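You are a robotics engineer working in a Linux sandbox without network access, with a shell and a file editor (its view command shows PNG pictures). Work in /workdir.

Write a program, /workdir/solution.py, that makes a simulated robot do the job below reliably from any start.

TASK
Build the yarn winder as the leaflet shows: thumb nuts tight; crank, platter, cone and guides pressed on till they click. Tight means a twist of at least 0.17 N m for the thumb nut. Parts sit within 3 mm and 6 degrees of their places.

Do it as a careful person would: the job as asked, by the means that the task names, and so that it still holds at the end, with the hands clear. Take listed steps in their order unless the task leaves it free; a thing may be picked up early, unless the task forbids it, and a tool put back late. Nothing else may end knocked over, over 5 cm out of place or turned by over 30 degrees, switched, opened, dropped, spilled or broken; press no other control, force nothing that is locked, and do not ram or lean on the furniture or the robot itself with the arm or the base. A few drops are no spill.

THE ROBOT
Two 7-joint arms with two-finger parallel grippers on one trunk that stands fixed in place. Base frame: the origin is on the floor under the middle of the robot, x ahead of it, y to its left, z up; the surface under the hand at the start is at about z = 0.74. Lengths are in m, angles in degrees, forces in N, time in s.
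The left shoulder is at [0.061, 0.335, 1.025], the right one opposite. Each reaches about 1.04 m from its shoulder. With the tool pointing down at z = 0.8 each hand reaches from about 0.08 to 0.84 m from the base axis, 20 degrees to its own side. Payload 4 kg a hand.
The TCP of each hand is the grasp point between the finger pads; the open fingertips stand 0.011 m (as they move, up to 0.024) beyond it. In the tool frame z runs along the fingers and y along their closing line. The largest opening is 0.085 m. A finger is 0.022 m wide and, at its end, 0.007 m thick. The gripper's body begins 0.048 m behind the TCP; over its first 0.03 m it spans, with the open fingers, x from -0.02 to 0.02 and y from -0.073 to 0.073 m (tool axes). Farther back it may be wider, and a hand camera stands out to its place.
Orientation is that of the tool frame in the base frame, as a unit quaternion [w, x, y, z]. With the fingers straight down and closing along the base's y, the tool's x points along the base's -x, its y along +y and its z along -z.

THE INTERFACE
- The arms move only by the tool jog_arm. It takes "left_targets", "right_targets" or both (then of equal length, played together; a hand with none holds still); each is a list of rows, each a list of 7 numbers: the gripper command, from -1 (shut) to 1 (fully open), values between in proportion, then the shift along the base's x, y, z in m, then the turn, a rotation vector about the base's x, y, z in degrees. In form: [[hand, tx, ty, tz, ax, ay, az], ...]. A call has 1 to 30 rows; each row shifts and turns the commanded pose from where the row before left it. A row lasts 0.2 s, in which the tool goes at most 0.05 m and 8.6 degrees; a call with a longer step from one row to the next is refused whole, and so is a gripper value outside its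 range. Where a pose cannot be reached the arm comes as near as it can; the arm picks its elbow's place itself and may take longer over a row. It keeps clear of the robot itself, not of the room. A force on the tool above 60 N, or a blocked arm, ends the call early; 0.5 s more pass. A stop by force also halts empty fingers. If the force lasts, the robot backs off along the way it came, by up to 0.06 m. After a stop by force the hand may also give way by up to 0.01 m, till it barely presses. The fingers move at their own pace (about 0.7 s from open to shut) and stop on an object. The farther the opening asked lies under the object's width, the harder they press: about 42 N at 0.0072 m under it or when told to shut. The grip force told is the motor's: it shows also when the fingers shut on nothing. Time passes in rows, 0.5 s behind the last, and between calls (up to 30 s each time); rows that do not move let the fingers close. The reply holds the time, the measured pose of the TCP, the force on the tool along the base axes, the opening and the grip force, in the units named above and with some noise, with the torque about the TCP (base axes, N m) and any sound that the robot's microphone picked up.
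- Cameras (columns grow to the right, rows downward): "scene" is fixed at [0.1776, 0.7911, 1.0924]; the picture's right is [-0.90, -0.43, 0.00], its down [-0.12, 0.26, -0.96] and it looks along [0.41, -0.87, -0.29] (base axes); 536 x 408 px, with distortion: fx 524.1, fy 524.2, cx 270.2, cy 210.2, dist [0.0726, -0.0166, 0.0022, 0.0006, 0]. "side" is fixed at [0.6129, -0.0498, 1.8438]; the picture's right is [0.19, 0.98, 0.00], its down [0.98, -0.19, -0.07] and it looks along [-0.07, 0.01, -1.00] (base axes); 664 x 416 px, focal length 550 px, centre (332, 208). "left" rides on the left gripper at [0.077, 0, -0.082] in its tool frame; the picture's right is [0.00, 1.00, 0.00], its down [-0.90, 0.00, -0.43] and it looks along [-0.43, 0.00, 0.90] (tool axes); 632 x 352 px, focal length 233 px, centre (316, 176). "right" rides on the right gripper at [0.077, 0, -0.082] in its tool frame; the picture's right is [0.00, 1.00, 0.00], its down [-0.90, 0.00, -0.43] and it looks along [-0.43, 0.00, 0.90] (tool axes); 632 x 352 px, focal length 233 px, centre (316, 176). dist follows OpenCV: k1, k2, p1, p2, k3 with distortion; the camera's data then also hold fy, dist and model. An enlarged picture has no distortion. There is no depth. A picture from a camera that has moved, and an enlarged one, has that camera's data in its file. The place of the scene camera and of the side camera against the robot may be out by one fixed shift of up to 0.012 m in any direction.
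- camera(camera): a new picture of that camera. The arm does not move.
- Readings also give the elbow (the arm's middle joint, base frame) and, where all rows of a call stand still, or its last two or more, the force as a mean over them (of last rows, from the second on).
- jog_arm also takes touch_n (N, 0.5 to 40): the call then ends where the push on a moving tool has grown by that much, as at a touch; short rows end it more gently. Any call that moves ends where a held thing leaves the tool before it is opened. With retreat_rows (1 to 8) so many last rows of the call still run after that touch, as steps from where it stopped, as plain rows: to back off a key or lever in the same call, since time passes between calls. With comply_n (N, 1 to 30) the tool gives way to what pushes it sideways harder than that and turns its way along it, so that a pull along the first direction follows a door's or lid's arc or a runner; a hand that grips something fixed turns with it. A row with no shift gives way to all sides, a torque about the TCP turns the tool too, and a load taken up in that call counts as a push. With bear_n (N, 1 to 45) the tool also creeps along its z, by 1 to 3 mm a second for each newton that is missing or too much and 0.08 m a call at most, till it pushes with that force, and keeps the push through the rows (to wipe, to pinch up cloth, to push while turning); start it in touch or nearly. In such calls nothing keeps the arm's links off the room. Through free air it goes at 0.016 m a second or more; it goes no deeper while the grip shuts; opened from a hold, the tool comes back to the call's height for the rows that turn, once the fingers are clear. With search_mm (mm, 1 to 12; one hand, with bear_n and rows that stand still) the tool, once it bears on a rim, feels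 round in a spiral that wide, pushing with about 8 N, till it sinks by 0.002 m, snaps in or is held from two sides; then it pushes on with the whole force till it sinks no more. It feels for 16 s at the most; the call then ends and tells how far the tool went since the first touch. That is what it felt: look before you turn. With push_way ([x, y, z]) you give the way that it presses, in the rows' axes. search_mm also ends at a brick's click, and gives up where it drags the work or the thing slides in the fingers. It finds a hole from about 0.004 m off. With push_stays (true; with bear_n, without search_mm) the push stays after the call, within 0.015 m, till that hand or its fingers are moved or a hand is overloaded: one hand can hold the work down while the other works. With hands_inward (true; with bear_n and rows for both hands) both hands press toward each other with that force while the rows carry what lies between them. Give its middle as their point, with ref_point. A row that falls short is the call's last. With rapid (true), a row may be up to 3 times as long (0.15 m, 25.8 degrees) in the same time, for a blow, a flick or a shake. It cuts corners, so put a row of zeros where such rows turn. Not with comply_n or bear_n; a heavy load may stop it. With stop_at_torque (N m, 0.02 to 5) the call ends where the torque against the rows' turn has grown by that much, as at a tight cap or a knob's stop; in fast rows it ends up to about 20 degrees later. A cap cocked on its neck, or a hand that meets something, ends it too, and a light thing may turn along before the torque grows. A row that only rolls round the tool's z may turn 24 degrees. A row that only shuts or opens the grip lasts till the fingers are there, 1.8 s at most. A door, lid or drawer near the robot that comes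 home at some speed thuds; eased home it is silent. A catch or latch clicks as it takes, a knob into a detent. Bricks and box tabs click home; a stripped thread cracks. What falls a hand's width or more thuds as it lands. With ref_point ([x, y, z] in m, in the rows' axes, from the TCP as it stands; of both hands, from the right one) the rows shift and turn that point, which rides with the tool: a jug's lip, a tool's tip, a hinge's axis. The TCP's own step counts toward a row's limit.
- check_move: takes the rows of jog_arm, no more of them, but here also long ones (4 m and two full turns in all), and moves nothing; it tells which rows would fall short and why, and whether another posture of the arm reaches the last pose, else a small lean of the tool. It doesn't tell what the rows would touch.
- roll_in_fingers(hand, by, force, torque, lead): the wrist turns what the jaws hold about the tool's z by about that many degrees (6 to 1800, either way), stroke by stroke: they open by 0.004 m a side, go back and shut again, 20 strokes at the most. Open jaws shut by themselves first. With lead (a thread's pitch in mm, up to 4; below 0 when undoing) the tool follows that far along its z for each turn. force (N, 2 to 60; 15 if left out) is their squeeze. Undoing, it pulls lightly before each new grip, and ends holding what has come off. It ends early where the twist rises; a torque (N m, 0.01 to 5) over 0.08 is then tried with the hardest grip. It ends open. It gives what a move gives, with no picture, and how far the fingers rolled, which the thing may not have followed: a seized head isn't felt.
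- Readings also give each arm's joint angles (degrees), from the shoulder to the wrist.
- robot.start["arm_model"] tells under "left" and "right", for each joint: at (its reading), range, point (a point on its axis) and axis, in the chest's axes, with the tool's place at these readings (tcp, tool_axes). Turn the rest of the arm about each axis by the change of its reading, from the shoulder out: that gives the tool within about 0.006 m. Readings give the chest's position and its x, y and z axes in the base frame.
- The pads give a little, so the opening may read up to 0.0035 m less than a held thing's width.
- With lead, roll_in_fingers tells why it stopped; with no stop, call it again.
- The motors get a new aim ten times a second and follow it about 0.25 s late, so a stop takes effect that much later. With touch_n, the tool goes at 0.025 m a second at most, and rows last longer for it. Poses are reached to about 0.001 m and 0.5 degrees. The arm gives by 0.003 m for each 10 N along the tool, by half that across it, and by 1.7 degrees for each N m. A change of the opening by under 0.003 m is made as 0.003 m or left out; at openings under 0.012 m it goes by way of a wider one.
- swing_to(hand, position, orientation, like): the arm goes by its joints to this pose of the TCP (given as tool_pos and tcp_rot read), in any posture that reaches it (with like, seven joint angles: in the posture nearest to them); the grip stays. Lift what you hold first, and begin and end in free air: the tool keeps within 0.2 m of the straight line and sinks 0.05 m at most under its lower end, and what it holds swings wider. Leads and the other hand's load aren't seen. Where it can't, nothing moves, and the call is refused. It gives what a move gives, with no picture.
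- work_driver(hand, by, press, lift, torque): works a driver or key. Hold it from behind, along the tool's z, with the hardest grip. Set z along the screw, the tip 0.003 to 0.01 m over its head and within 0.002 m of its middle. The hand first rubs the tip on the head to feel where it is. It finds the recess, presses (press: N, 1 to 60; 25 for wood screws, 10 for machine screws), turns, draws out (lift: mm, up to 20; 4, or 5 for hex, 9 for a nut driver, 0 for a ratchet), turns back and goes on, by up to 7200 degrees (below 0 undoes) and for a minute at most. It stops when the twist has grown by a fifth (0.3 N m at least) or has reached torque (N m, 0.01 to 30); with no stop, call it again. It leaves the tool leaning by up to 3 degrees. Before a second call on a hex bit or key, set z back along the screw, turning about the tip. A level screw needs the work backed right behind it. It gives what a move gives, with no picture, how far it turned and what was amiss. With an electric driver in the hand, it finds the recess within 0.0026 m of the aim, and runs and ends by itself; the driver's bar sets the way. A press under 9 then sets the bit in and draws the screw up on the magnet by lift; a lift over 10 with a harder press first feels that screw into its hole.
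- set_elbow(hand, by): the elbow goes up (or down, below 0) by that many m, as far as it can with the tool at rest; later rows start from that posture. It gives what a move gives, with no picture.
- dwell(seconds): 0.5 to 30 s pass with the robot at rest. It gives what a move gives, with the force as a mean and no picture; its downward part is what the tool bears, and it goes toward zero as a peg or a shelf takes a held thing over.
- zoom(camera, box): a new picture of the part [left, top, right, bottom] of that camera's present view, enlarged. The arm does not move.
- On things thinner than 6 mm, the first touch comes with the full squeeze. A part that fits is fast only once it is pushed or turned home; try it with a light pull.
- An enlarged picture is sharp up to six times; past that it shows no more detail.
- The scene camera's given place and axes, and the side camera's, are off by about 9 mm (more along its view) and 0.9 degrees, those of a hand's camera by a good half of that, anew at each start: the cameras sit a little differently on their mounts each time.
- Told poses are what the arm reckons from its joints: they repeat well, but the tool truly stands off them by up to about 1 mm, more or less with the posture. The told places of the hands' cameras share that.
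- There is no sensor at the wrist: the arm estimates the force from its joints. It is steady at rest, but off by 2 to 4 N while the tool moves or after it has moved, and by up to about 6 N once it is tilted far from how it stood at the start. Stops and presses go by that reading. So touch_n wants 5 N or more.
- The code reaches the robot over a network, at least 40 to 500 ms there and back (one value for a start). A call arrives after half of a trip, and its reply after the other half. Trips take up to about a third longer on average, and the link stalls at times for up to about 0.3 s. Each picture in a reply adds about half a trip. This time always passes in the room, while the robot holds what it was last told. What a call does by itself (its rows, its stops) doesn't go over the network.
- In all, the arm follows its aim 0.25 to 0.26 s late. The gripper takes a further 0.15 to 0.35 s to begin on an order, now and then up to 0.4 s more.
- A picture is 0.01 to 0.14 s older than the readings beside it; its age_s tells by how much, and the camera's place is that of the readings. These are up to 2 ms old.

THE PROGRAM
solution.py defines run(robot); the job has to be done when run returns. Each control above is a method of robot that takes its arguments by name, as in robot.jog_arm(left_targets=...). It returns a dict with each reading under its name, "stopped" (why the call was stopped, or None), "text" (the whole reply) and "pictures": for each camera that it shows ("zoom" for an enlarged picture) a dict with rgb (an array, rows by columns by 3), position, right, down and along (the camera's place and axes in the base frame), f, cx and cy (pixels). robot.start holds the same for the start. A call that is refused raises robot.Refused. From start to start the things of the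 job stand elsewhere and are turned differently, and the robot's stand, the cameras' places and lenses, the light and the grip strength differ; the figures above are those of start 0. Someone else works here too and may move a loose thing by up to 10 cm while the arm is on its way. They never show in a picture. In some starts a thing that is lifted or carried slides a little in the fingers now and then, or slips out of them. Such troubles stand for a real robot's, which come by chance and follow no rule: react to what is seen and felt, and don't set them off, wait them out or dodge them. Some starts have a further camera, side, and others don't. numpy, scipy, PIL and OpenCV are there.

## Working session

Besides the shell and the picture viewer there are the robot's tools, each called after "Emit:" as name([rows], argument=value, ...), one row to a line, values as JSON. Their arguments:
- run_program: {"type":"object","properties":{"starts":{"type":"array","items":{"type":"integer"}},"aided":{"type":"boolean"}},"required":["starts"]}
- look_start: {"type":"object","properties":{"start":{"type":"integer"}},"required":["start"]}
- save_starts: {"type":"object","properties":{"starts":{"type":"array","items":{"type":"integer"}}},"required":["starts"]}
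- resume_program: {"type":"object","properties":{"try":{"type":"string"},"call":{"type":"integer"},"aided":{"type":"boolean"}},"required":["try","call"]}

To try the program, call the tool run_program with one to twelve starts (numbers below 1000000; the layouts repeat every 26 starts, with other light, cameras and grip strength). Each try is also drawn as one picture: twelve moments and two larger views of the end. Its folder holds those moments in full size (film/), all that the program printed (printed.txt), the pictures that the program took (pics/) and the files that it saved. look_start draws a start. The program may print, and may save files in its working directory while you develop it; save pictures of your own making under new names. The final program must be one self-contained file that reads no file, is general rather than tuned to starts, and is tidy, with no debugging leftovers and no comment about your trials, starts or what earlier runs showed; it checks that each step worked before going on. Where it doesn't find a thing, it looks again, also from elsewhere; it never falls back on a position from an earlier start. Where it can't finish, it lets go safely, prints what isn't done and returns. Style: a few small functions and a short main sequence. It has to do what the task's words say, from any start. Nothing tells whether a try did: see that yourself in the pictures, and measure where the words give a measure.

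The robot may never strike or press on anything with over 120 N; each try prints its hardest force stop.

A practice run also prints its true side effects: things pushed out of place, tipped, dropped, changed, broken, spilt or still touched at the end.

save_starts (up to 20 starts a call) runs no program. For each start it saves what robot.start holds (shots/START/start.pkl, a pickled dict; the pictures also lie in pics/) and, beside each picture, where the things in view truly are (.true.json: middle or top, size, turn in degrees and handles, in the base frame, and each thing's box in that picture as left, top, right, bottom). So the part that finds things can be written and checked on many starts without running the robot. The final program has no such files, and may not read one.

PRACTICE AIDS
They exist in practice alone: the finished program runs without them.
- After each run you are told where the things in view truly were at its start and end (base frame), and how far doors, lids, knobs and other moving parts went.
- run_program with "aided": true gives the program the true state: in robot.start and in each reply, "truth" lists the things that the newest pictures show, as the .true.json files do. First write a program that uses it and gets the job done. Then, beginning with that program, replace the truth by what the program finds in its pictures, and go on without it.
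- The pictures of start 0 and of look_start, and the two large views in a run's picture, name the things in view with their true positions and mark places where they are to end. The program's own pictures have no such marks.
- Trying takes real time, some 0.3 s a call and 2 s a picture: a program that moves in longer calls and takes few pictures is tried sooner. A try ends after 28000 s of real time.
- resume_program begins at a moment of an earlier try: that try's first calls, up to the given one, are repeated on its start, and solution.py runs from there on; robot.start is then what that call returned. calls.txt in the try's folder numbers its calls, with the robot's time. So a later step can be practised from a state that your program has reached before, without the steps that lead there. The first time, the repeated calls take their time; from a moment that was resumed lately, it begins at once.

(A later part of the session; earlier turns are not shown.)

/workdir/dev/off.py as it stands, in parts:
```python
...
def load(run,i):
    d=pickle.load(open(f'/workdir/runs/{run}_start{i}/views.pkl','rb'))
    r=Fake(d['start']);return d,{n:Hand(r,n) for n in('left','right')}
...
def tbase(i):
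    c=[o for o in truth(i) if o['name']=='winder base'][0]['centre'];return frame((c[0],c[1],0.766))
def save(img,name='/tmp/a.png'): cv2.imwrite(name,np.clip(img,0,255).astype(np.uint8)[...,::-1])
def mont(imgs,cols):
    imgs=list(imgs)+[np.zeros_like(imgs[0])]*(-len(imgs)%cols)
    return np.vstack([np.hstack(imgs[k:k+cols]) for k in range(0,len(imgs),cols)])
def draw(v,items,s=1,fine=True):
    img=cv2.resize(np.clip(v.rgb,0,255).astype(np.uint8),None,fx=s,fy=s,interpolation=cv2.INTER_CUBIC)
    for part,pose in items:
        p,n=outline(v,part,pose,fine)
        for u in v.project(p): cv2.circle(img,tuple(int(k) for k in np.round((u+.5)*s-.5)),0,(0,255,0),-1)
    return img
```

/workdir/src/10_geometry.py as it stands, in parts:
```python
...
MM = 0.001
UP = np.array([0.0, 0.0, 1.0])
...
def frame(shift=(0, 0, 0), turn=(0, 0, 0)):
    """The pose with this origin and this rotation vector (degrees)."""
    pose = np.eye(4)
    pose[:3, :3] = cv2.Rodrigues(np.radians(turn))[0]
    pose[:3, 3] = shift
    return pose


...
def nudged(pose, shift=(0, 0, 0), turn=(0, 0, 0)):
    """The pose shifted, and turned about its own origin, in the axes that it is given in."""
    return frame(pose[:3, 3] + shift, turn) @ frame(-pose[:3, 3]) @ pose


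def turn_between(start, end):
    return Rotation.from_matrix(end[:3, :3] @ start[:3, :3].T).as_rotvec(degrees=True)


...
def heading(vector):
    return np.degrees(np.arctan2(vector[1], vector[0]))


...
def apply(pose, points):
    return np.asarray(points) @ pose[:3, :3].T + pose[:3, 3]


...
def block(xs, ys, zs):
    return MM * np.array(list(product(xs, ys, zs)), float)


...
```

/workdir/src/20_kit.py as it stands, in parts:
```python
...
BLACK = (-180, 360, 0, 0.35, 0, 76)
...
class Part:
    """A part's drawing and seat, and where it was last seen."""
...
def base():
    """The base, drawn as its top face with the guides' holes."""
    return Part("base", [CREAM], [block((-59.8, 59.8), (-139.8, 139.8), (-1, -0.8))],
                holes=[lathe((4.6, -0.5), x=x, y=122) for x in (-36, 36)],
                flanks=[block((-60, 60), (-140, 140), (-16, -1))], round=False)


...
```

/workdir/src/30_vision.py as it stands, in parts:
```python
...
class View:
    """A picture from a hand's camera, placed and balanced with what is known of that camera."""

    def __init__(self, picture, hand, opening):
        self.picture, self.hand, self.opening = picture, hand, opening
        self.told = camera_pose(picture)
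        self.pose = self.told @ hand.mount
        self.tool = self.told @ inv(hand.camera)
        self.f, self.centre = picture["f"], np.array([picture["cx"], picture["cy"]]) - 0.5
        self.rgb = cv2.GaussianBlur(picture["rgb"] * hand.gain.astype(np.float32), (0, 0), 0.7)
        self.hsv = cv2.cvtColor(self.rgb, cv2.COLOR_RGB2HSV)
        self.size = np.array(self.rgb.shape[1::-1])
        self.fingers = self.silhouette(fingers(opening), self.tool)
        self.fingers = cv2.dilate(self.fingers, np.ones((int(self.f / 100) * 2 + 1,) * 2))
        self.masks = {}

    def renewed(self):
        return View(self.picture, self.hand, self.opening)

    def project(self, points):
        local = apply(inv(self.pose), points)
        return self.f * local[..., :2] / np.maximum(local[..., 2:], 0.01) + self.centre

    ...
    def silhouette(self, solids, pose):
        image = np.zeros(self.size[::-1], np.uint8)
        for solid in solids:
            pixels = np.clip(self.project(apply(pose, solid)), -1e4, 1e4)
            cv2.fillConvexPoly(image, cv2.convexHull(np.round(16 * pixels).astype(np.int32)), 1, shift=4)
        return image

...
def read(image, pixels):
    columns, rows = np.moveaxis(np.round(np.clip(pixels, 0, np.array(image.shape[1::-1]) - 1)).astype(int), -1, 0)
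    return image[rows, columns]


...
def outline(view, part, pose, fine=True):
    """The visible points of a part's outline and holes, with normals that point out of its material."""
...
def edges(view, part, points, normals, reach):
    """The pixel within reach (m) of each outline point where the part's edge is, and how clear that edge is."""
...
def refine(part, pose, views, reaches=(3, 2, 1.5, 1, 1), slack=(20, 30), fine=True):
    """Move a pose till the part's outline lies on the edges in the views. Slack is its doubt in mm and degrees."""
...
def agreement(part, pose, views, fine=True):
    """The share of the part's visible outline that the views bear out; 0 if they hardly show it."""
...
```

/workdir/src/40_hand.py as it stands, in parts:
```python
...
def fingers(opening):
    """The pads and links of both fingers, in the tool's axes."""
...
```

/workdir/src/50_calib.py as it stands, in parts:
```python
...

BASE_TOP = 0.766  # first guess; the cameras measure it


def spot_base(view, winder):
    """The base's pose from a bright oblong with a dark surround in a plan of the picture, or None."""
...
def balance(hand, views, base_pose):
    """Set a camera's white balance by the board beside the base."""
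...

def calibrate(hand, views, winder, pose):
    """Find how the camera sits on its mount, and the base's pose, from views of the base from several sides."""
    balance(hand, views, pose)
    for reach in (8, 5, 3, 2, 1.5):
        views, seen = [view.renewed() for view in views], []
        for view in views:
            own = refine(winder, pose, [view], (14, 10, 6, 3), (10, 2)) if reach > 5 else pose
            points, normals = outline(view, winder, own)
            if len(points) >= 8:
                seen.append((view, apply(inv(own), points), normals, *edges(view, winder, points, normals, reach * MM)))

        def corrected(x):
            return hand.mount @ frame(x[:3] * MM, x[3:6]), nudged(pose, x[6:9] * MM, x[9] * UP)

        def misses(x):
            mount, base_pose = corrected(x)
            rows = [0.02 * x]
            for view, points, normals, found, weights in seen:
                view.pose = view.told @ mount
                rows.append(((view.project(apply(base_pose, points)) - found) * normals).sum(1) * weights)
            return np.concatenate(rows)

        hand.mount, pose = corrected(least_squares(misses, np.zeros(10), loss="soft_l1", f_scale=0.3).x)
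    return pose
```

View /tmp/a.png

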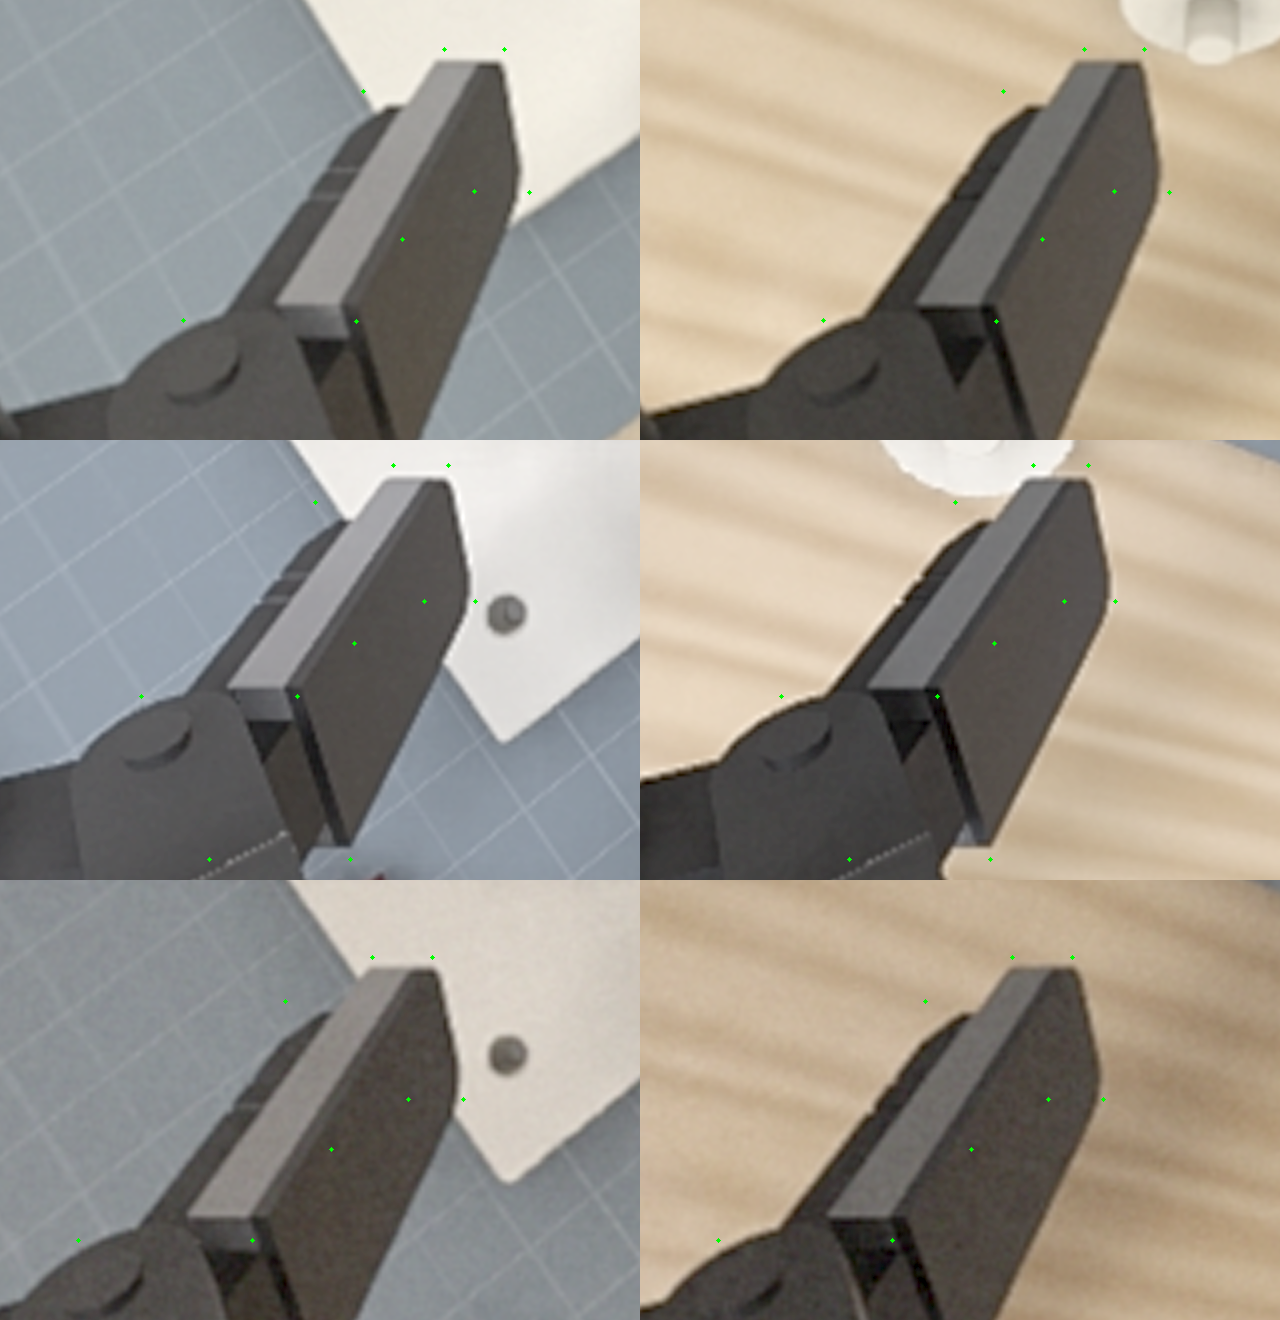

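```bash
cd /workdir && cat > /tmp/t.py <<'EOF'
exec(open('/workdir/dev/off.py').read())
def calib_fixed(hand,views,winder,pose):
    for reach in (3,2,1.5):
        views=[v.renewed() for v in views];seen=[]
        for v in views:
            p,n=outline(v,winder,pose);seen.append((v,p,n,*edges(v,winder,p,n,reach*MM)))
        def misses(x):
            rows=[0.02*x]
            for v,p,n,f,w in seen:
                v.pose=v.told@hand.mount@frame(x[:3]*MM,x[3:])
                rows.append(((v.project(p)-f)*n).sum(1)*w)
            return np.concatenate(rows)
        x=least_squares(misses,np.zeros(6),loss='soft_l1',f_scale=.3).x;hand.mount=hand.mount@frame(x[:3]*MM,x[3:])
def segs(q):
    w,y,t,z=q;S=[]
    for s in(-1,1):
        S+=[((w,s*(y+1.5),z),(w,s*(y+t-1),z),5),((w-3,s*y,z),(-w+4,s*y,z),8),((-w,s*y,z-4),(-w,s*y,z-26),14),((w,s*(y+t),z-1),(w,s*(y+t),z-4.5),3)]
    return [np.linspace(a,b,n)*MM for a,b,n in S]
pad=Part('pad',[BLACK],[block((0,1),(0,1),(0,1))])
D=[]
for i in (0,1,2,3,12,15):
    d,H=load('006',i)
    for n,h in H.items():
        w=base();vs=[View(p,h,85) for p in d[n+'cal']]
        pose=calibrate(h,vs,w,tbase(i));h.mount=h.mount@frame(-apply(inv(frame(turn=turn_between(np.eye(4),vs[1].pose))),(pose-tbase(i))[:3,3]));calib_fixed(h,vs,w,tbase(i))
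        vs=[v.renewed() for v in vs]
        for v in vs:v.fingers[:]=0
        D.append((i,n,h,vs))
q=np.array([11,42.5,7,9.]);T=np.zeros((12,3))
for it in range(6):
    obs=[]
    for k,(i,n,h,vs) in enumerate(D):
        for v in vs:
            P=[];N=[]
            c=v.project(apply(v.tool,np.vstack(segs(q)[:4]).mean(0)+T[k]*MM)),v.project(apply(v.tool,np.vstack(segs(q)[4:]).mean(0)+T[k]*MM))
            for j,s in enumerate(segs(q)):
                p=apply(v.tool,s+T[k]*MM);u=v.project(p);t=(u[-1]-u[0])/norm(u[-1]-u[0]);nn=np.array([t[1],-t[0]])
                if nn@(u.mean(0)-c[j//4])<0: nn=-nn
                P.append(p);N.append(np.tile(nn,(len(p),1)))
            P=np.vstack(P);N=np.vstack(N);f,w=edges(v,pad,P,N,(2 if it<3 else 1)*MM);obs.append((k,v,N,f,w))
    def m(x):
        r=[0.3*x[4:]]
        for k,v,N,f,w in obs: r.append(((v.project(apply(v.tool,np.vstack(segs(x[:4]))+x[4+3*k:7+3*k]*MM))-f)*N).sum(1)*w)
        return np.concatenate(r)
    R=least_squares(m,np.append(q,T),loss='soft_l1',f_scale=.3);q=R.x[:4];T=R.x[4:].reshape(-1,3);print(q,np.abs(R.fun[36:]).mean())
print(T,T.mean(0),T.std(0))
print(R.fun[36:].reshape(-1,60).mean(0).round(2))
EOF
python3 /tmp/t.py
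```

```text
[ 9.6247 42.3212  8.1239  9.8497] 0.4369184968584329
[ 9.5585 42.4255  8.2797 10.2005] 0.3054829958417314
[ 9.5568 42.447   8.2934 10.263 ] 0.29467865663617787
[ 9.5708 42.4465  8.2785 10.2728] 0.21727272929329722
[ 9.5758 42.4488  8.2714 10.2649] 0.21822840744503616
[ 9.5758 42.4475  8.2724 10.2672] 0.2170342869995718
[[ 0.3736 -1.6293 -1.1548]
 [-0.2846 -0.9297 -0.3556]
 [-0.4109 -0.4027 -0.0104]
 [ 1.2261  1.6475  0.0295]
 [-0.5735 -0.407   0.4364]
 [-1.8274 -0.8982  1.4559]
 [ 1.1471  1.1883 -0.4925]
 [ 1.0241 -1.6302 -0.1809]
 [-0.7333  0.1171  1.0978]
 [ 1.825  -0.4036 -1.0595]
 [-0.1555 -0.7866 -0.4453]
 [-4.0582 -0.0706  1.7014]] [-0.204  -0.3504  0.0852] [1.5217 0.9471 0.8841]
[-0.2   0.02  0.11 -0.19 -0.18 -0.1  -0.07 -0.07 -0.1  -0.09 -0.07 -0.08  0.02  0.13 -0.    0.    0.01 -0.    0.06 -0.    0.07  0.03  0.06  0.12  0.02  0.02
  0.12 -0.05 -0.03 -0.05  0.05  0.21  0.41  0.01 -0.01  0.    0.02  0.05  0.04  0.06  0.06  0.01  0.13  0.03 -0.02 -0.07 -0.04 -0.01 -0.01  0.01 -0.01  0.01
 -0.04  0.   -0.03  0.01 -0.03 -0.02 -0.   -0.  ]
```

```bash
cd /workdir && python3 - <<'EOF'
p='src/50_calib.py';s=open(p).read()
i=s.index('def calibrate(')
s=s[:i]+'''def calibrate(hand, views, winder, pose):
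    """Find how the camera sits on its mount, and the base's pose, from the open fingers and the base seen from several sides."""
    balance(hand, views, pose)
    for reach in (8, 5, 3, 2, 1.5, 1):
        seen = []
        for view in (view.renewed() for view in views):
            own = refine(winder, pose, [view], (14, 10, 6, 3), (10, 2)) if reach > 5 else pose
            for part, at, placed in ((winder, own, None), (PADS, view.tool, view.tool))[:1 + (reach <= 5)]:
                if part is PADS:
                    view.fingers[:] = 0
                points, normals = outline(view, part, at)
                if len(points) >= 8:
                    seen.append((view, placed, apply(inv(at), points), normals, *edges(view, part, points, normals, reach * MM)))

        def corrected(x):
            return hand.mount @ frame(x[:3] * MM, x[3:6]), nudged(pose, x[6:9] * MM, x[9] * UP)

        def misses(x):
            mount, base_pose = corrected(x)
            rows = [0.02 * x]
            for view, placed, points, normals, found, weights in seen:
                view.pose = view.told @ mount
                pixels = view.project(apply(base_pose if placed is None else placed, points))
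                rows.append(((pixels - found) * normals).sum(1) * weights)
            return np.concatenate(rows)

        hand.mount, pose = corrected(least_squares(misses, np.zeros(10), loss="soft_l1", f_scale=0.3).x)
    return pose
'''
s=s.replace('''the cameras measure it
''','''the cameras measure it
PADS = Part("pads", [BLACK], [block((-9.6, 9.6), (42.45 * side, 50.7 * side), (-17, 10.27)) for side in (-1, 1)],
            flanks=[block((-6, 12), (44 * side, 60 * side), (-40, 2)) for side in (-1, 1)])
''')
open(p,'w').write(s)
EOF
cat > /tmp/t.py <<'EOF'
exec(open('/workdir/dev/off.py').read())
for sel in ([0,1,2,3,4],[0,1,3],[1,3]):
  E=[];R=[];ims=[]
  for i in (0,1,2,3,12,15):
    d,H=load('006',i)
    for n,h in H.items():
        w=base();vs=[View(d[n+'cal'][k],h,85) for k in sel]
        pose=calibrate(h,vs,w,nudged(tbase(i),(0.003,-0.003,0.002)))
        E.append(np.append((pose-tbase(i))[:3,3]*1e3,heading(pose[:,0])))
        r=[]
        for v in vs:
            v=v.renewed();p,nn=outline(v,w,pose);f,wt=edges(v,w,p,nn,1.5*MM);r+=[np.abs(((f-v.project(p))*nn).sum(1))[wt>.5].mean()]
        v.fingers[:]=0
        print(i,n,E[-1].round(1),np.round(r,2),(h.mount[:3,3]*1e3).round(1),turn_between(np.eye(4),h.mount).round(2),round(agreement(PADS,v.tool,[v]),2))
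        ims.append(draw(v,[(PADS,v.tool)],2)[380:660,300:940])
  E=np.array(E);print(E.mean(0),E.std(0))
save(mont(ims[:8],2))
EOF
python3 /tmp/t.py
```

```text
0 left [-0.8 -0.5 -0.6 -0.3] [0.15 0.18 0.15 0.13 0.12] [-4.1  1.2  1.3] [-0.72 -0.27 -0.38] 0.89
0 right [ 0.3 -0.4 -0.5  0. ] [0.4  0.23 0.16 0.2  0.19] [-2.3 -1.4  2.6] [-0.02 -0.29  0.24] 0.95
1 left [-0.3  0.1 -0.2 -0. ] [0.18 0.17 0.13 0.12 0.14] [ 3.9  4.6 -7.7] [ 0.    0.41 -0.07] 0.89
1 right [ 0.2 -0.7 -0.7 -0.1] [0.3  0.25 0.67 0.54 0.42] [-0.7  3.8 -4. ] [ 0.06 -0.36  0.12] 0.92
2 left [ 0.6  0.3 -0.1 -0.1] [0.19 0.26 0.26 0.19 0.14] [ 1.9 -0.   0.5] [-0.2   0.03 -0.41] 0.88
2 right [ 0.5 -0.9  0.8  0.1] [0.46 0.18 0.16 0.19 0.25] [ 1.9  2.3 -8.3] [-0.37  0.06 -0.18] 0.87
3 left [ 0.4 -0.7 -0.9  0. ] [0.19 0.3  0.32 0.47 0.35] [ 3.4 -2.4 -5.7] [-0.24  0.09 -0.22] 0.93
3 right [-0.1 -0.6 -0.2  0. ] [0.33 0.19 0.12 0.19 0.22] [-4.3 -0.2 -3.8] [-0.48 -0.94  0.11] 0.92
12 left [ 0.   0.3  0.6 -0. ] [0.14 0.17 0.18 0.16 0.18] [ 3.9 -0.2  0.2] [-0.13 -0.09  0.26] 0.92
12 right [-1.3  1.1 -0.2  0.2] [0.16 0.15 0.21 0.2  0.21] [-4.8  3.1 -9.9] [ 0.69 -0.46  0.54] 0.91
15 left [-0.2  0.3 -0.7  0. ] [0.14 0.18 0.12 0.11 0.11] [-4.9  3.3 -1.1] [-0.42  0.52  0.18] 0.9
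15 right [ 1.9  0.5  0.  -0.1] [0.35 0.27 0.24 0.29 0.34] [ 2.1 -1.1 -3.9] [-0.67 -0.61  0.04] 0.92
[ 0.0953 -0.1012 -0.2268 -0.0238] [0.7564 0.5875 0.4837 0.1051]
0 left [-0.7 -0.4 -0.8 -0.3] [0.15 0.15 0.12] [-4.   1.2  1.4] [-0.71 -0.29 -0.31] 0.91
0 right [ 3.1  1.  -9.4  0.9] [0.17 0.1  0.22] [-4.2 -5.2 11.1] [-0.01  0.21 -0.51] 0.55
1 left [-0.3  0.1 -0.3 -0. ] [0.17 0.14 0.11] [ 3.9  4.6 -7.6] [ 0.02  0.42 -0.07] 0.91
1 right [ 0.2 -0.4  0.2  0. ] [0.12 0.08 0.17] [-0.9  3.8 -4.1] [-0.01 -0.31 -0.04] 0.86
2 left [ 0.8  0.3 -0.1  0.1] [0.2  0.18 0.1 ] [1.8 0.1 0.5] [-0.2   0.09 -0.48] 0.9
2 right [-2.3 -3.6 10.7  1. ] [0.24 0.16 0.15] [ -0.1   7.5 -18.1] [-0.25  0.59 -1.01] 0.34
3 left [ 0.8 -0.8 -0.4  0. ] [0.2  0.19 0.13] [ 3.5 -2.4 -5.9] [-0.29  0.06 -0.26] 0.91
3 right [-0.1 -0.6 -0.5  0.1] [0.29 0.19 0.2 ] [-4.7 -0.1 -3.6] [-0.47 -0.84 -0.04] 0.82
12 left [ 0.1  0.2  0.6 -0. ] [0.15 0.16 0.12] [ 3.9 -0.2  0.2] [-0.12 -0.1   0.25] 0.85
12 right [-1.3  1.  -0.1  0.1] [0.14 0.12 0.17] [-4.7  3.1 -9.9] [ 0.7  -0.5   0.58] 0.91
15 left [-0.2  0.3 -0.7 -0.1] [0.15 0.16 0.1 ] [-4.8  3.3 -1.1] [-0.41  0.49  0.21] 0.89
15 right [-2.8 -2.  15.4  0.7] [0.17 0.11 0.15] [  0.6   6.3 -17.9] [-0.55 -0.23 -0.61] 0.23
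[-0.228  -0.3983  1.2205  0.2066] [1.4792 1.2259 5.9499 0.3917]
0 left [-0.7 -0.3 -0.6 -0.3] [0.13 0.09] [-4.   1.3  1.4] [-0.7  -0.29 -0.37] 0.88
0 right [ 0.3 -0.4 -0.2 -0. ] [0.13 0.17] [-2.4 -1.3  2.7] [-0.01 -0.24  0.31] 0.88
1 left [-0.3  0.1 -0.3  0. ] [0.11 0.11] [ 3.9  4.6 -7.6] [ 0.02  0.42 -0.1 ] 0.91
1 right [ 0.3 -0.4  0.1 -0.1] [0.07 0.17] [-1.   3.9 -4. ] [-0.   -0.31  0.01] 0.89
2 left [0.8 0.3 0.2 0. ] [0.16 0.09] [1.9 0.1 0.5] [-0.18  0.06 -0.47] 0.9
2 right [ 0.6 -1.   0.9  0. ] [0.15 0.12] [ 1.8  2.4 -8.3] [-0.31  0.13 -0.17] 0.83
3 left [ 0.8 -0.7  0.1 -0. ] [0.14 0.1 ] [ 3.5 -2.4 -5.9] [-0.28  0.03 -0.26] 0.89
3 right [-0.  -0.6 -0.2 -0.1] [0.13 0.15] [-4.3 -0.1 -3.7] [-0.45 -0.93  0.21] 0.83
12 left [ 0.1  0.3  0.6 -0.1] [0.16 0.12] [ 4.  -0.1  0.2] [-0.11 -0.14  0.29] 0.84
12 right [-1.3  1.  -0.3  0.1] [0.12 0.17] [-4.8  3.1 -9.8] [ 0.7  -0.48  0.56] 0.9
15 left [-0.2  0.3 -0.7 -0.1] [0.15 0.1 ] [-4.8  3.4 -1. ] [-0.39  0.48  0.19] 0.88
15 right [1.7 0.7 1.  0.2] [0.14 0.17] [ 1.5 -1.  -4. ] [-0.67 -0.47 -0.15] 0.91
[ 0.181  -0.0584  0.0506 -0.0266] [0.7534 0.5776 0.5258 0.1206]
```

View /tmp/a.png

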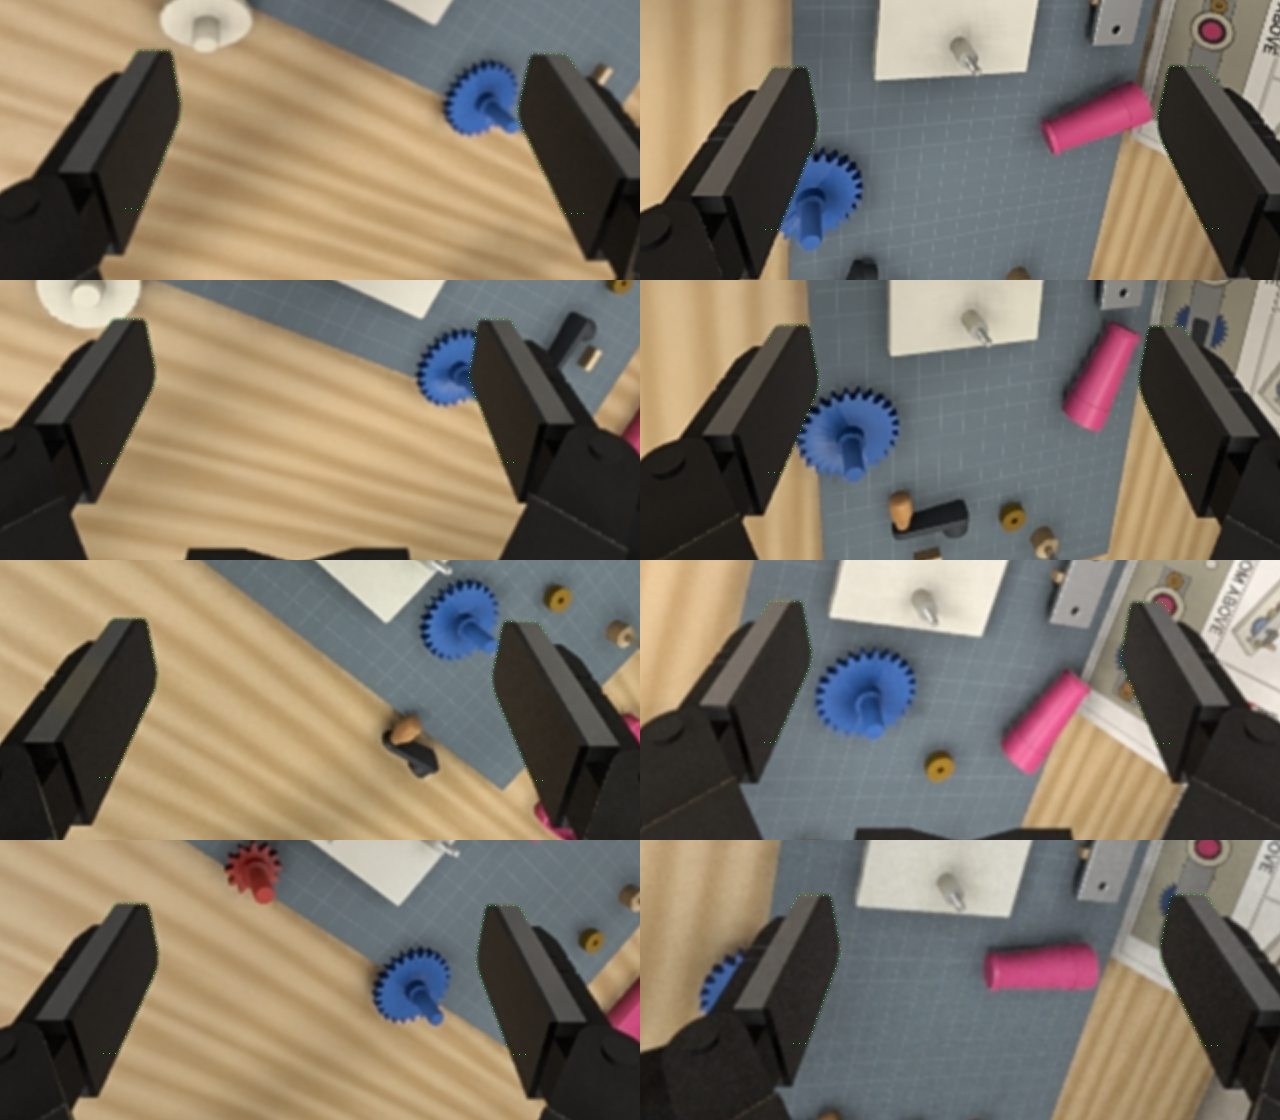

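```bash
cd /workdir && python3 - <<'EOF'
p='src/50_calib.py';s=open(p).read()
i=s.index('def calibrate(')
s=s[:i]+'''def spot_pads(hand, views):
    """Shift a camera's place till the drawn pads cover the dark shapes that stay the same in all its views."""
    view = views[0].renewed(masked=False)
    brightest = cv2.GaussianBlur(np.max([v.hsv[..., 2] for v in views], 0), (0, 0), 1.5)
    points, normals = outline(view, PADS, view.tool)
    shifts = MM * np.array(list(product(np.arange(-12, 12.1, 1.5), repeat=3)))
    pixels = view.project(points - (shifts @ view.pose[:3, :3].T)[:, None])
    contrast = np.log(read(brightest, pixels + 2 * normals) / (read(brightest, pixels - 2 * normals) + 1) + 0.1)
    hand.mount = hand.mount @ frame(shifts[contrast.sum(1).argmax()])


def calibrate(hand, views, winder, pose):
    """Find how the camera sits on its mount, and the base's pose, from its open fingers and the base in several views."""
    balance(hand, views, pose)
    spot_pads(hand, views)
    for reach in (5, 3, 2, 1.5, 1):
        seen = []
        for view in views:
            bare, view = view.renewed(masked=False), view.renewed()
            own = refine(winder, pose, [view], (14, 10, 6, 3), (10, 2)) if reach > 3 else pose
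            for picture, part, at in ((view, winder, own), (bare, PADS, view.tool)):
                points, normals = outline(picture, part, at)
                if len(points) >= 8:
                    found = edges(picture, part, points, normals, reach * MM * (0.6 if part is PADS else 1))
                    seen.append((view, part, apply(inv(at), points), normals, *found))

        def corrected(x):
            return hand.mount @ frame(x[:3] * MM, x[3:6]), nudged(pose, x[6:9] * MM, x[9] * UP)

        def misses(x):
            mount, base_pose = corrected(x)
            rows = [0.02 * x]
            for view, part, points, normals, found, weights in seen:
                view.pose = view.told @ mount
                pixels = view.project(apply(view.tool if part is PADS else base_pose, points))
                rows.append(((pixels - found) * normals).sum(1) * weights)
            return np.concatenate(rows)

        hand.mount, pose = corrected(least_squares(misses, np.zeros(10), loss="soft_l1", f_scale=0.3).x)
    return pose
'''
s=s.replace("(-17, 10.27)","(-27, 10.27)")
open(p,'w').write(s)
p='src/30_vision.py';s=open(p).read()
s=s.replace("def __init__(self, picture, hand, opening):","def __init__(self, picture, hand, opening, masked=True):")
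s=s.replace("self.fingers = self.silhouette(fingers(opening), self.tool)","self.fingers = self.silhouette(fingers(opening) * masked, self.tool)")
s=s.replace('''    def renewed(self):
        return View(self.picture, self.hand, self.opening)''','''    def renewed(self, masked=True):
        return View(self.picture, self.hand, self.opening, masked)''')
open(p,'w').write(s)
EOF
cat > /tmp/t.py <<'EOF'
exec(open('/workdir/dev/off.py').read())
for sel in ([0,1,2,3,4],[0,1,3],[1,3],[1,2,3]):
  E=[];R=[];ims=[]
  for i in (0,1,2,3,12,15):
    d,H=load('006',i)
    for n,h in H.items():
        w=base();vs=[View(d[n+'cal'][k],h,85) for k in sel];t=time.time()
        pose=calibrate(h,vs,w,nudged(tbase(i),(0.006,-0.006,0.004)));t=time.time()-t
        E.append(np.append((pose-tbase(i))[:3,3]*1e3,heading(pose[:,0])))
        v=vs[-1].renewed(False)
        if sel==[1,2,3]:print(i,n,E[-1].round(1),(h.mount[:3,3]*1e3).round(1),turn_between(np.eye(4),h.mount).round(2),round(agreement(PADS,v.tool,[v]),2),round(t,2))
  E=np.array(E);print(E.mean(0),E.std(0))
EOF
python3 /tmp/t.py
```

```text
[ 0.0122 -0.1054 -0.0555 -0.0177] [0.7541 0.6039 0.473  0.0873]
[ 0.0846 -0.0584  0.0472  0.0262] [0.7595 0.5712 0.4894 0.1171]
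[ 0.1184 -0.0583  0.2388 -0.0256] [0.7669 0.5849 0.5069 0.1184]
0 left [-0.9 -0.3 -0.3 -0.3] [-4.2  1.4  1.2] [-0.71 -0.26 -0.41] 0.93 0.37
0 right [ 0.4 -0.6 -0.2 -0.1] [-2.2 -1.3  2.5] [-0.01 -0.29  0.37] 0.94 0.38
1 left [-0.3  0.1 -0.1 -0. ] [ 3.9  4.7 -7.8] [ 0.02  0.41 -0.08] 0.95 0.37
1 right [ 0.2 -0.8 -0.7 -0.1] [-0.8  3.9 -4.2] [ 0.07 -0.35  0.05] 0.9 0.43
2 left [0.5 0.4 0.1 0. ] [1.8 0.1 0.4] [-0.19  0.06 -0.51] 0.95 0.35
2 right [ 0.6 -1.   1.1  0. ] [ 1.8  2.5 -8.4] [-0.31  0.12 -0.17] 0.86 0.38
3 left [ 0.4 -0.4 -0.4  0.2] [ 3.1 -2.4 -5.9] [-0.24  0.1  -0.45] 0.93 0.37
3 right [-0.1 -0.7 -0.1 -0. ] [-4.3 -0.  -3.9] [-0.45 -0.91  0.14] 0.92 0.37
12 left [-0.   0.4  1.  -0. ] [ 3.8 -0.1 -0. ] [-0.11 -0.09  0.22] 0.9 0.37
12 right [-1.5  1.  -0.   0.2] [ -4.7   3.2 -10. ] [ 0.69 -0.48  0.55] 0.92 0.39
15 left [-0.2  0.4 -0.4 -0. ] [-4.9  3.4 -1.3] [-0.4   0.51  0.19] 0.95 0.37
15 right [1.8 0.5 0.5 0.1] [ 1.9 -1.  -4.2] [-0.64 -0.57 -0.08] 0.93 0.39
[ 0.071  -0.0822  0.0411 -0.0012] [0.7753 0.6084 0.5402 0.1099]
```

```bash
cd /workdir && cat > /tmp/t.py <<'EOF'
exec(open('/workdir/dev/off.py').read())
d,H=load('006',2)
save(mont([p['rgb'] for a,b in zip(d['leftsur'],d['rightsur']) for p in (a,b)],2))
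EOF
python3 /tmp/t.py
```

```text
(no output)
```

View /tmp/a.png

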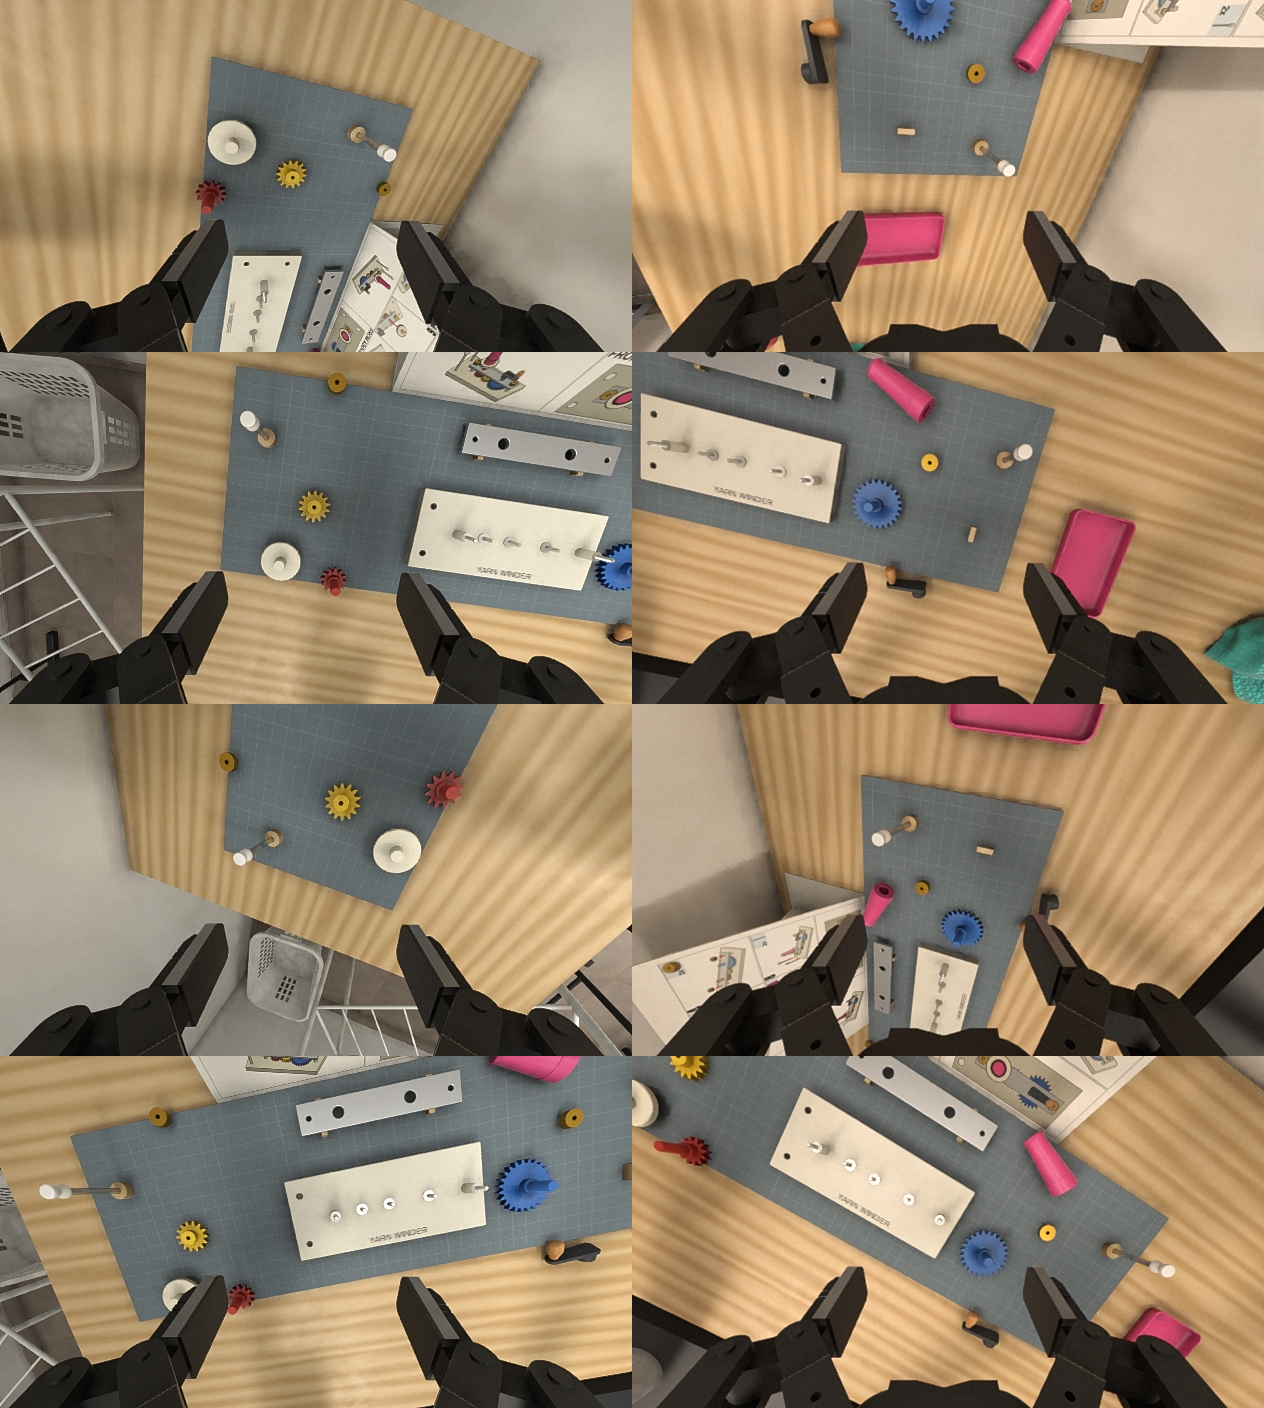

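```bash
cd /workdir && ls -la --time-style=full-iso runs/006_start*/views.pkl; cat > /tmp/t.py <<'EOF'
exec(open('/workdir/dev/off.py').read())
d,H=load('006',0)
s=d['start'];print([k for k in s]);print(s['text'][-600:])
for n in('left','right'):
    m=s['arm_model'][n]
    print([(j['range'],np.round(j['axis'],2).tolist()) for j in m['joints']] if 'joints' in m else m)
EOF
python3 /tmp/t.py; head -20 runs/006_start0/calls.txt | cut -c1-220
```

```text
-rw-r--r-- 1 agent agent 15512013 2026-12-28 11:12:48.214798330 +0000 runs/006_start0/views.pkl
-rw-r--r-- 1 agent agent 15512016 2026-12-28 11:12:32.670799028 +0000 runs/006_start1/views.pkl
-rw-r--r-- 1 agent agent 15512007 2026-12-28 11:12:22.054799504 +0000 runs/006_start12/views.pkl
-rw-r--r-- 1 agent agent 15512015 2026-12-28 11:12:31.382799086 +0000 runs/006_start15/views.pkl
-rw-r--r-- 1 agent agent 15512023 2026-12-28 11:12:43.794798528 +0000 runs/006_start2/views.pkl
-rw-r--r-- 1 agent agent 15512018 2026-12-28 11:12:39.006798743 +0000 runs/006_start3/views.pkl
['stopped', 'text', 'time', 'left_tool_pos', 'left_tcp_rot', 'left_ft_force', 'left_torque', 'left_opening', 'left_gripper_force', 'left_joint angles', 'left_elbow', 'right_tool_pos', 'right_tcp_rot', 'right_ft_force', 'right_torque', 'right_opening', 'right_gripper_force', 'right_joint angles', 'right_elbow', 'chest position', 'chest axes', 'pictures', 'arm_model']
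eft_ft_force: [0.0, 0.0, 0.0]
left_torque: [0.0, 0.0, 0.0]
left_opening: 0.0851
left_gripper_force: 0.1
left_joint angles: [7.6, 33.3, -29.7, 73.0, 16.2, 77.8, 143.4]
left_elbow: [0.2871, 0.3059, 1.3782]
right_tool_pos: [0.4753, -0.3851, 1.0897]
right_tcp_rot: [0.001, 0.0, 1.0, 0.0]
right_ft_force: [0.0, 0.0, 0.0]
right_torque: [0.0, 0.0, 0.0]
right_opening: 0.0851
right_gripper_force: 0.0
right_joint angles: [35.0, 20.9, 62.7, 82.9, -18.5, 87.3, -153.0]
right_elbow: [0.1919, -0.248, 1.4158]
chest position: [-0.0001, -0.0, 1.0247]
chest axes: [[1.0, 0.0, 0.0], [0.0, 1.0, 0.0], [0.0, 0.0, 1.0]]
{'at': [7.57, 33.34, -29.75, 72.98, 16.2, 77.8, 143.44], 'range': [[-175.0, 175.0], [-126.0, 126.0], [-175.0, 175.0], [2.0, 145.0], [-175.0, 175.0], [-117.0, 117.0], [-175.0, 175.0]], 'point': [[0.06, 0.33, -0.1284], [0.0607, 0.3353, 0.0], [0.1762, 0.3264, 0.1758], [0.2874, 0.3061, 0.3533], [0.4476, 0.1794, 0.3109], [0.5306, 0.1175, 0.2884], [0.5304, 0.1175, 0.121]], 'axis': [[0.0, 0.0, -1.0], [0.1317, 0.9913, 0.0], [0.5448, -0.0724, 0.8355], [0.5253, 0.8061, -0.2727], [0.7845, -0.5828, -0.2117], [0.5964, 0.8027, 0.0], [-0.0004, 0.0003, -1.0]], 'slides': [False, False, False, False, False, False, False], 'tcp': [0.5304, 0.1175, -0.0211], 'tool_axes': [[-1.0, 0.0009, 0.0004], [0.0009, 1.0, 0.0003], [-0.0004, 0.0003, -1.0]]}
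{'at': [34.98, 20.89, 62.72, 82.85, -18.51, 87.3, -152.97], 'range': [[-175.0, 175.0], [-126.0, 126.0], [-175.0, 175.0], [2.0, 145.0], [-175.0, 175.0], [-117.0, 117.0], [-175.0, 175.0]], 'point': [[0.06, -0.33, -0.1284], [0.0631, -0.3344, 0.0], [0.1282, -0.2966, 0.1966], [0.1923, -0.2482, 0.3911], [0.3805, -0.3373, 0.3795], [0.4749, -0.3851, 0.3746], [0.4751, -0.385, 0.2072]], 'axis': [[0.0, 0.0, 1.0], [-0.5734, 0.8193, 0.0], [-0.2922, -0.2044, -0.9343], [0.4175, 0.8516, -0.3169], [-0.8901, 0.4535, 0.0459], [0.4539, 0.891, 0.0002], [-0.0011, 0.0004, 1.0]], 'slides': [False, False, False, False, False, False, False], 'tcp': [0.4753, -0.3851, 0.0651], 'tool_axes': [[-1.0, -0.0006, -0.0011], [-0.0006, 1.0, -0.0004], [0.0011, -0.0004, -1.0]]}
1 4.1 s swing_to
2 9.6 s swing_to
3 9.9 s camera
4 15.8 s swing_to
5 17.1 s dwell
6 17.4 s camera
7 22.0 s swing_to
8 23.2 s dwell
9 23.6 s camera
10 37.4 s swing_to
11 38.7 s dwell
12 39.0 s camera
13 48.0 s swing_to
14 49.3 s dwell
15 49.7 s camera
16 59.1 s swing_to
17 60.3 s dwell
18 60.6 s camera
19 71.0 s swing_to
20 71.3 s camera
```

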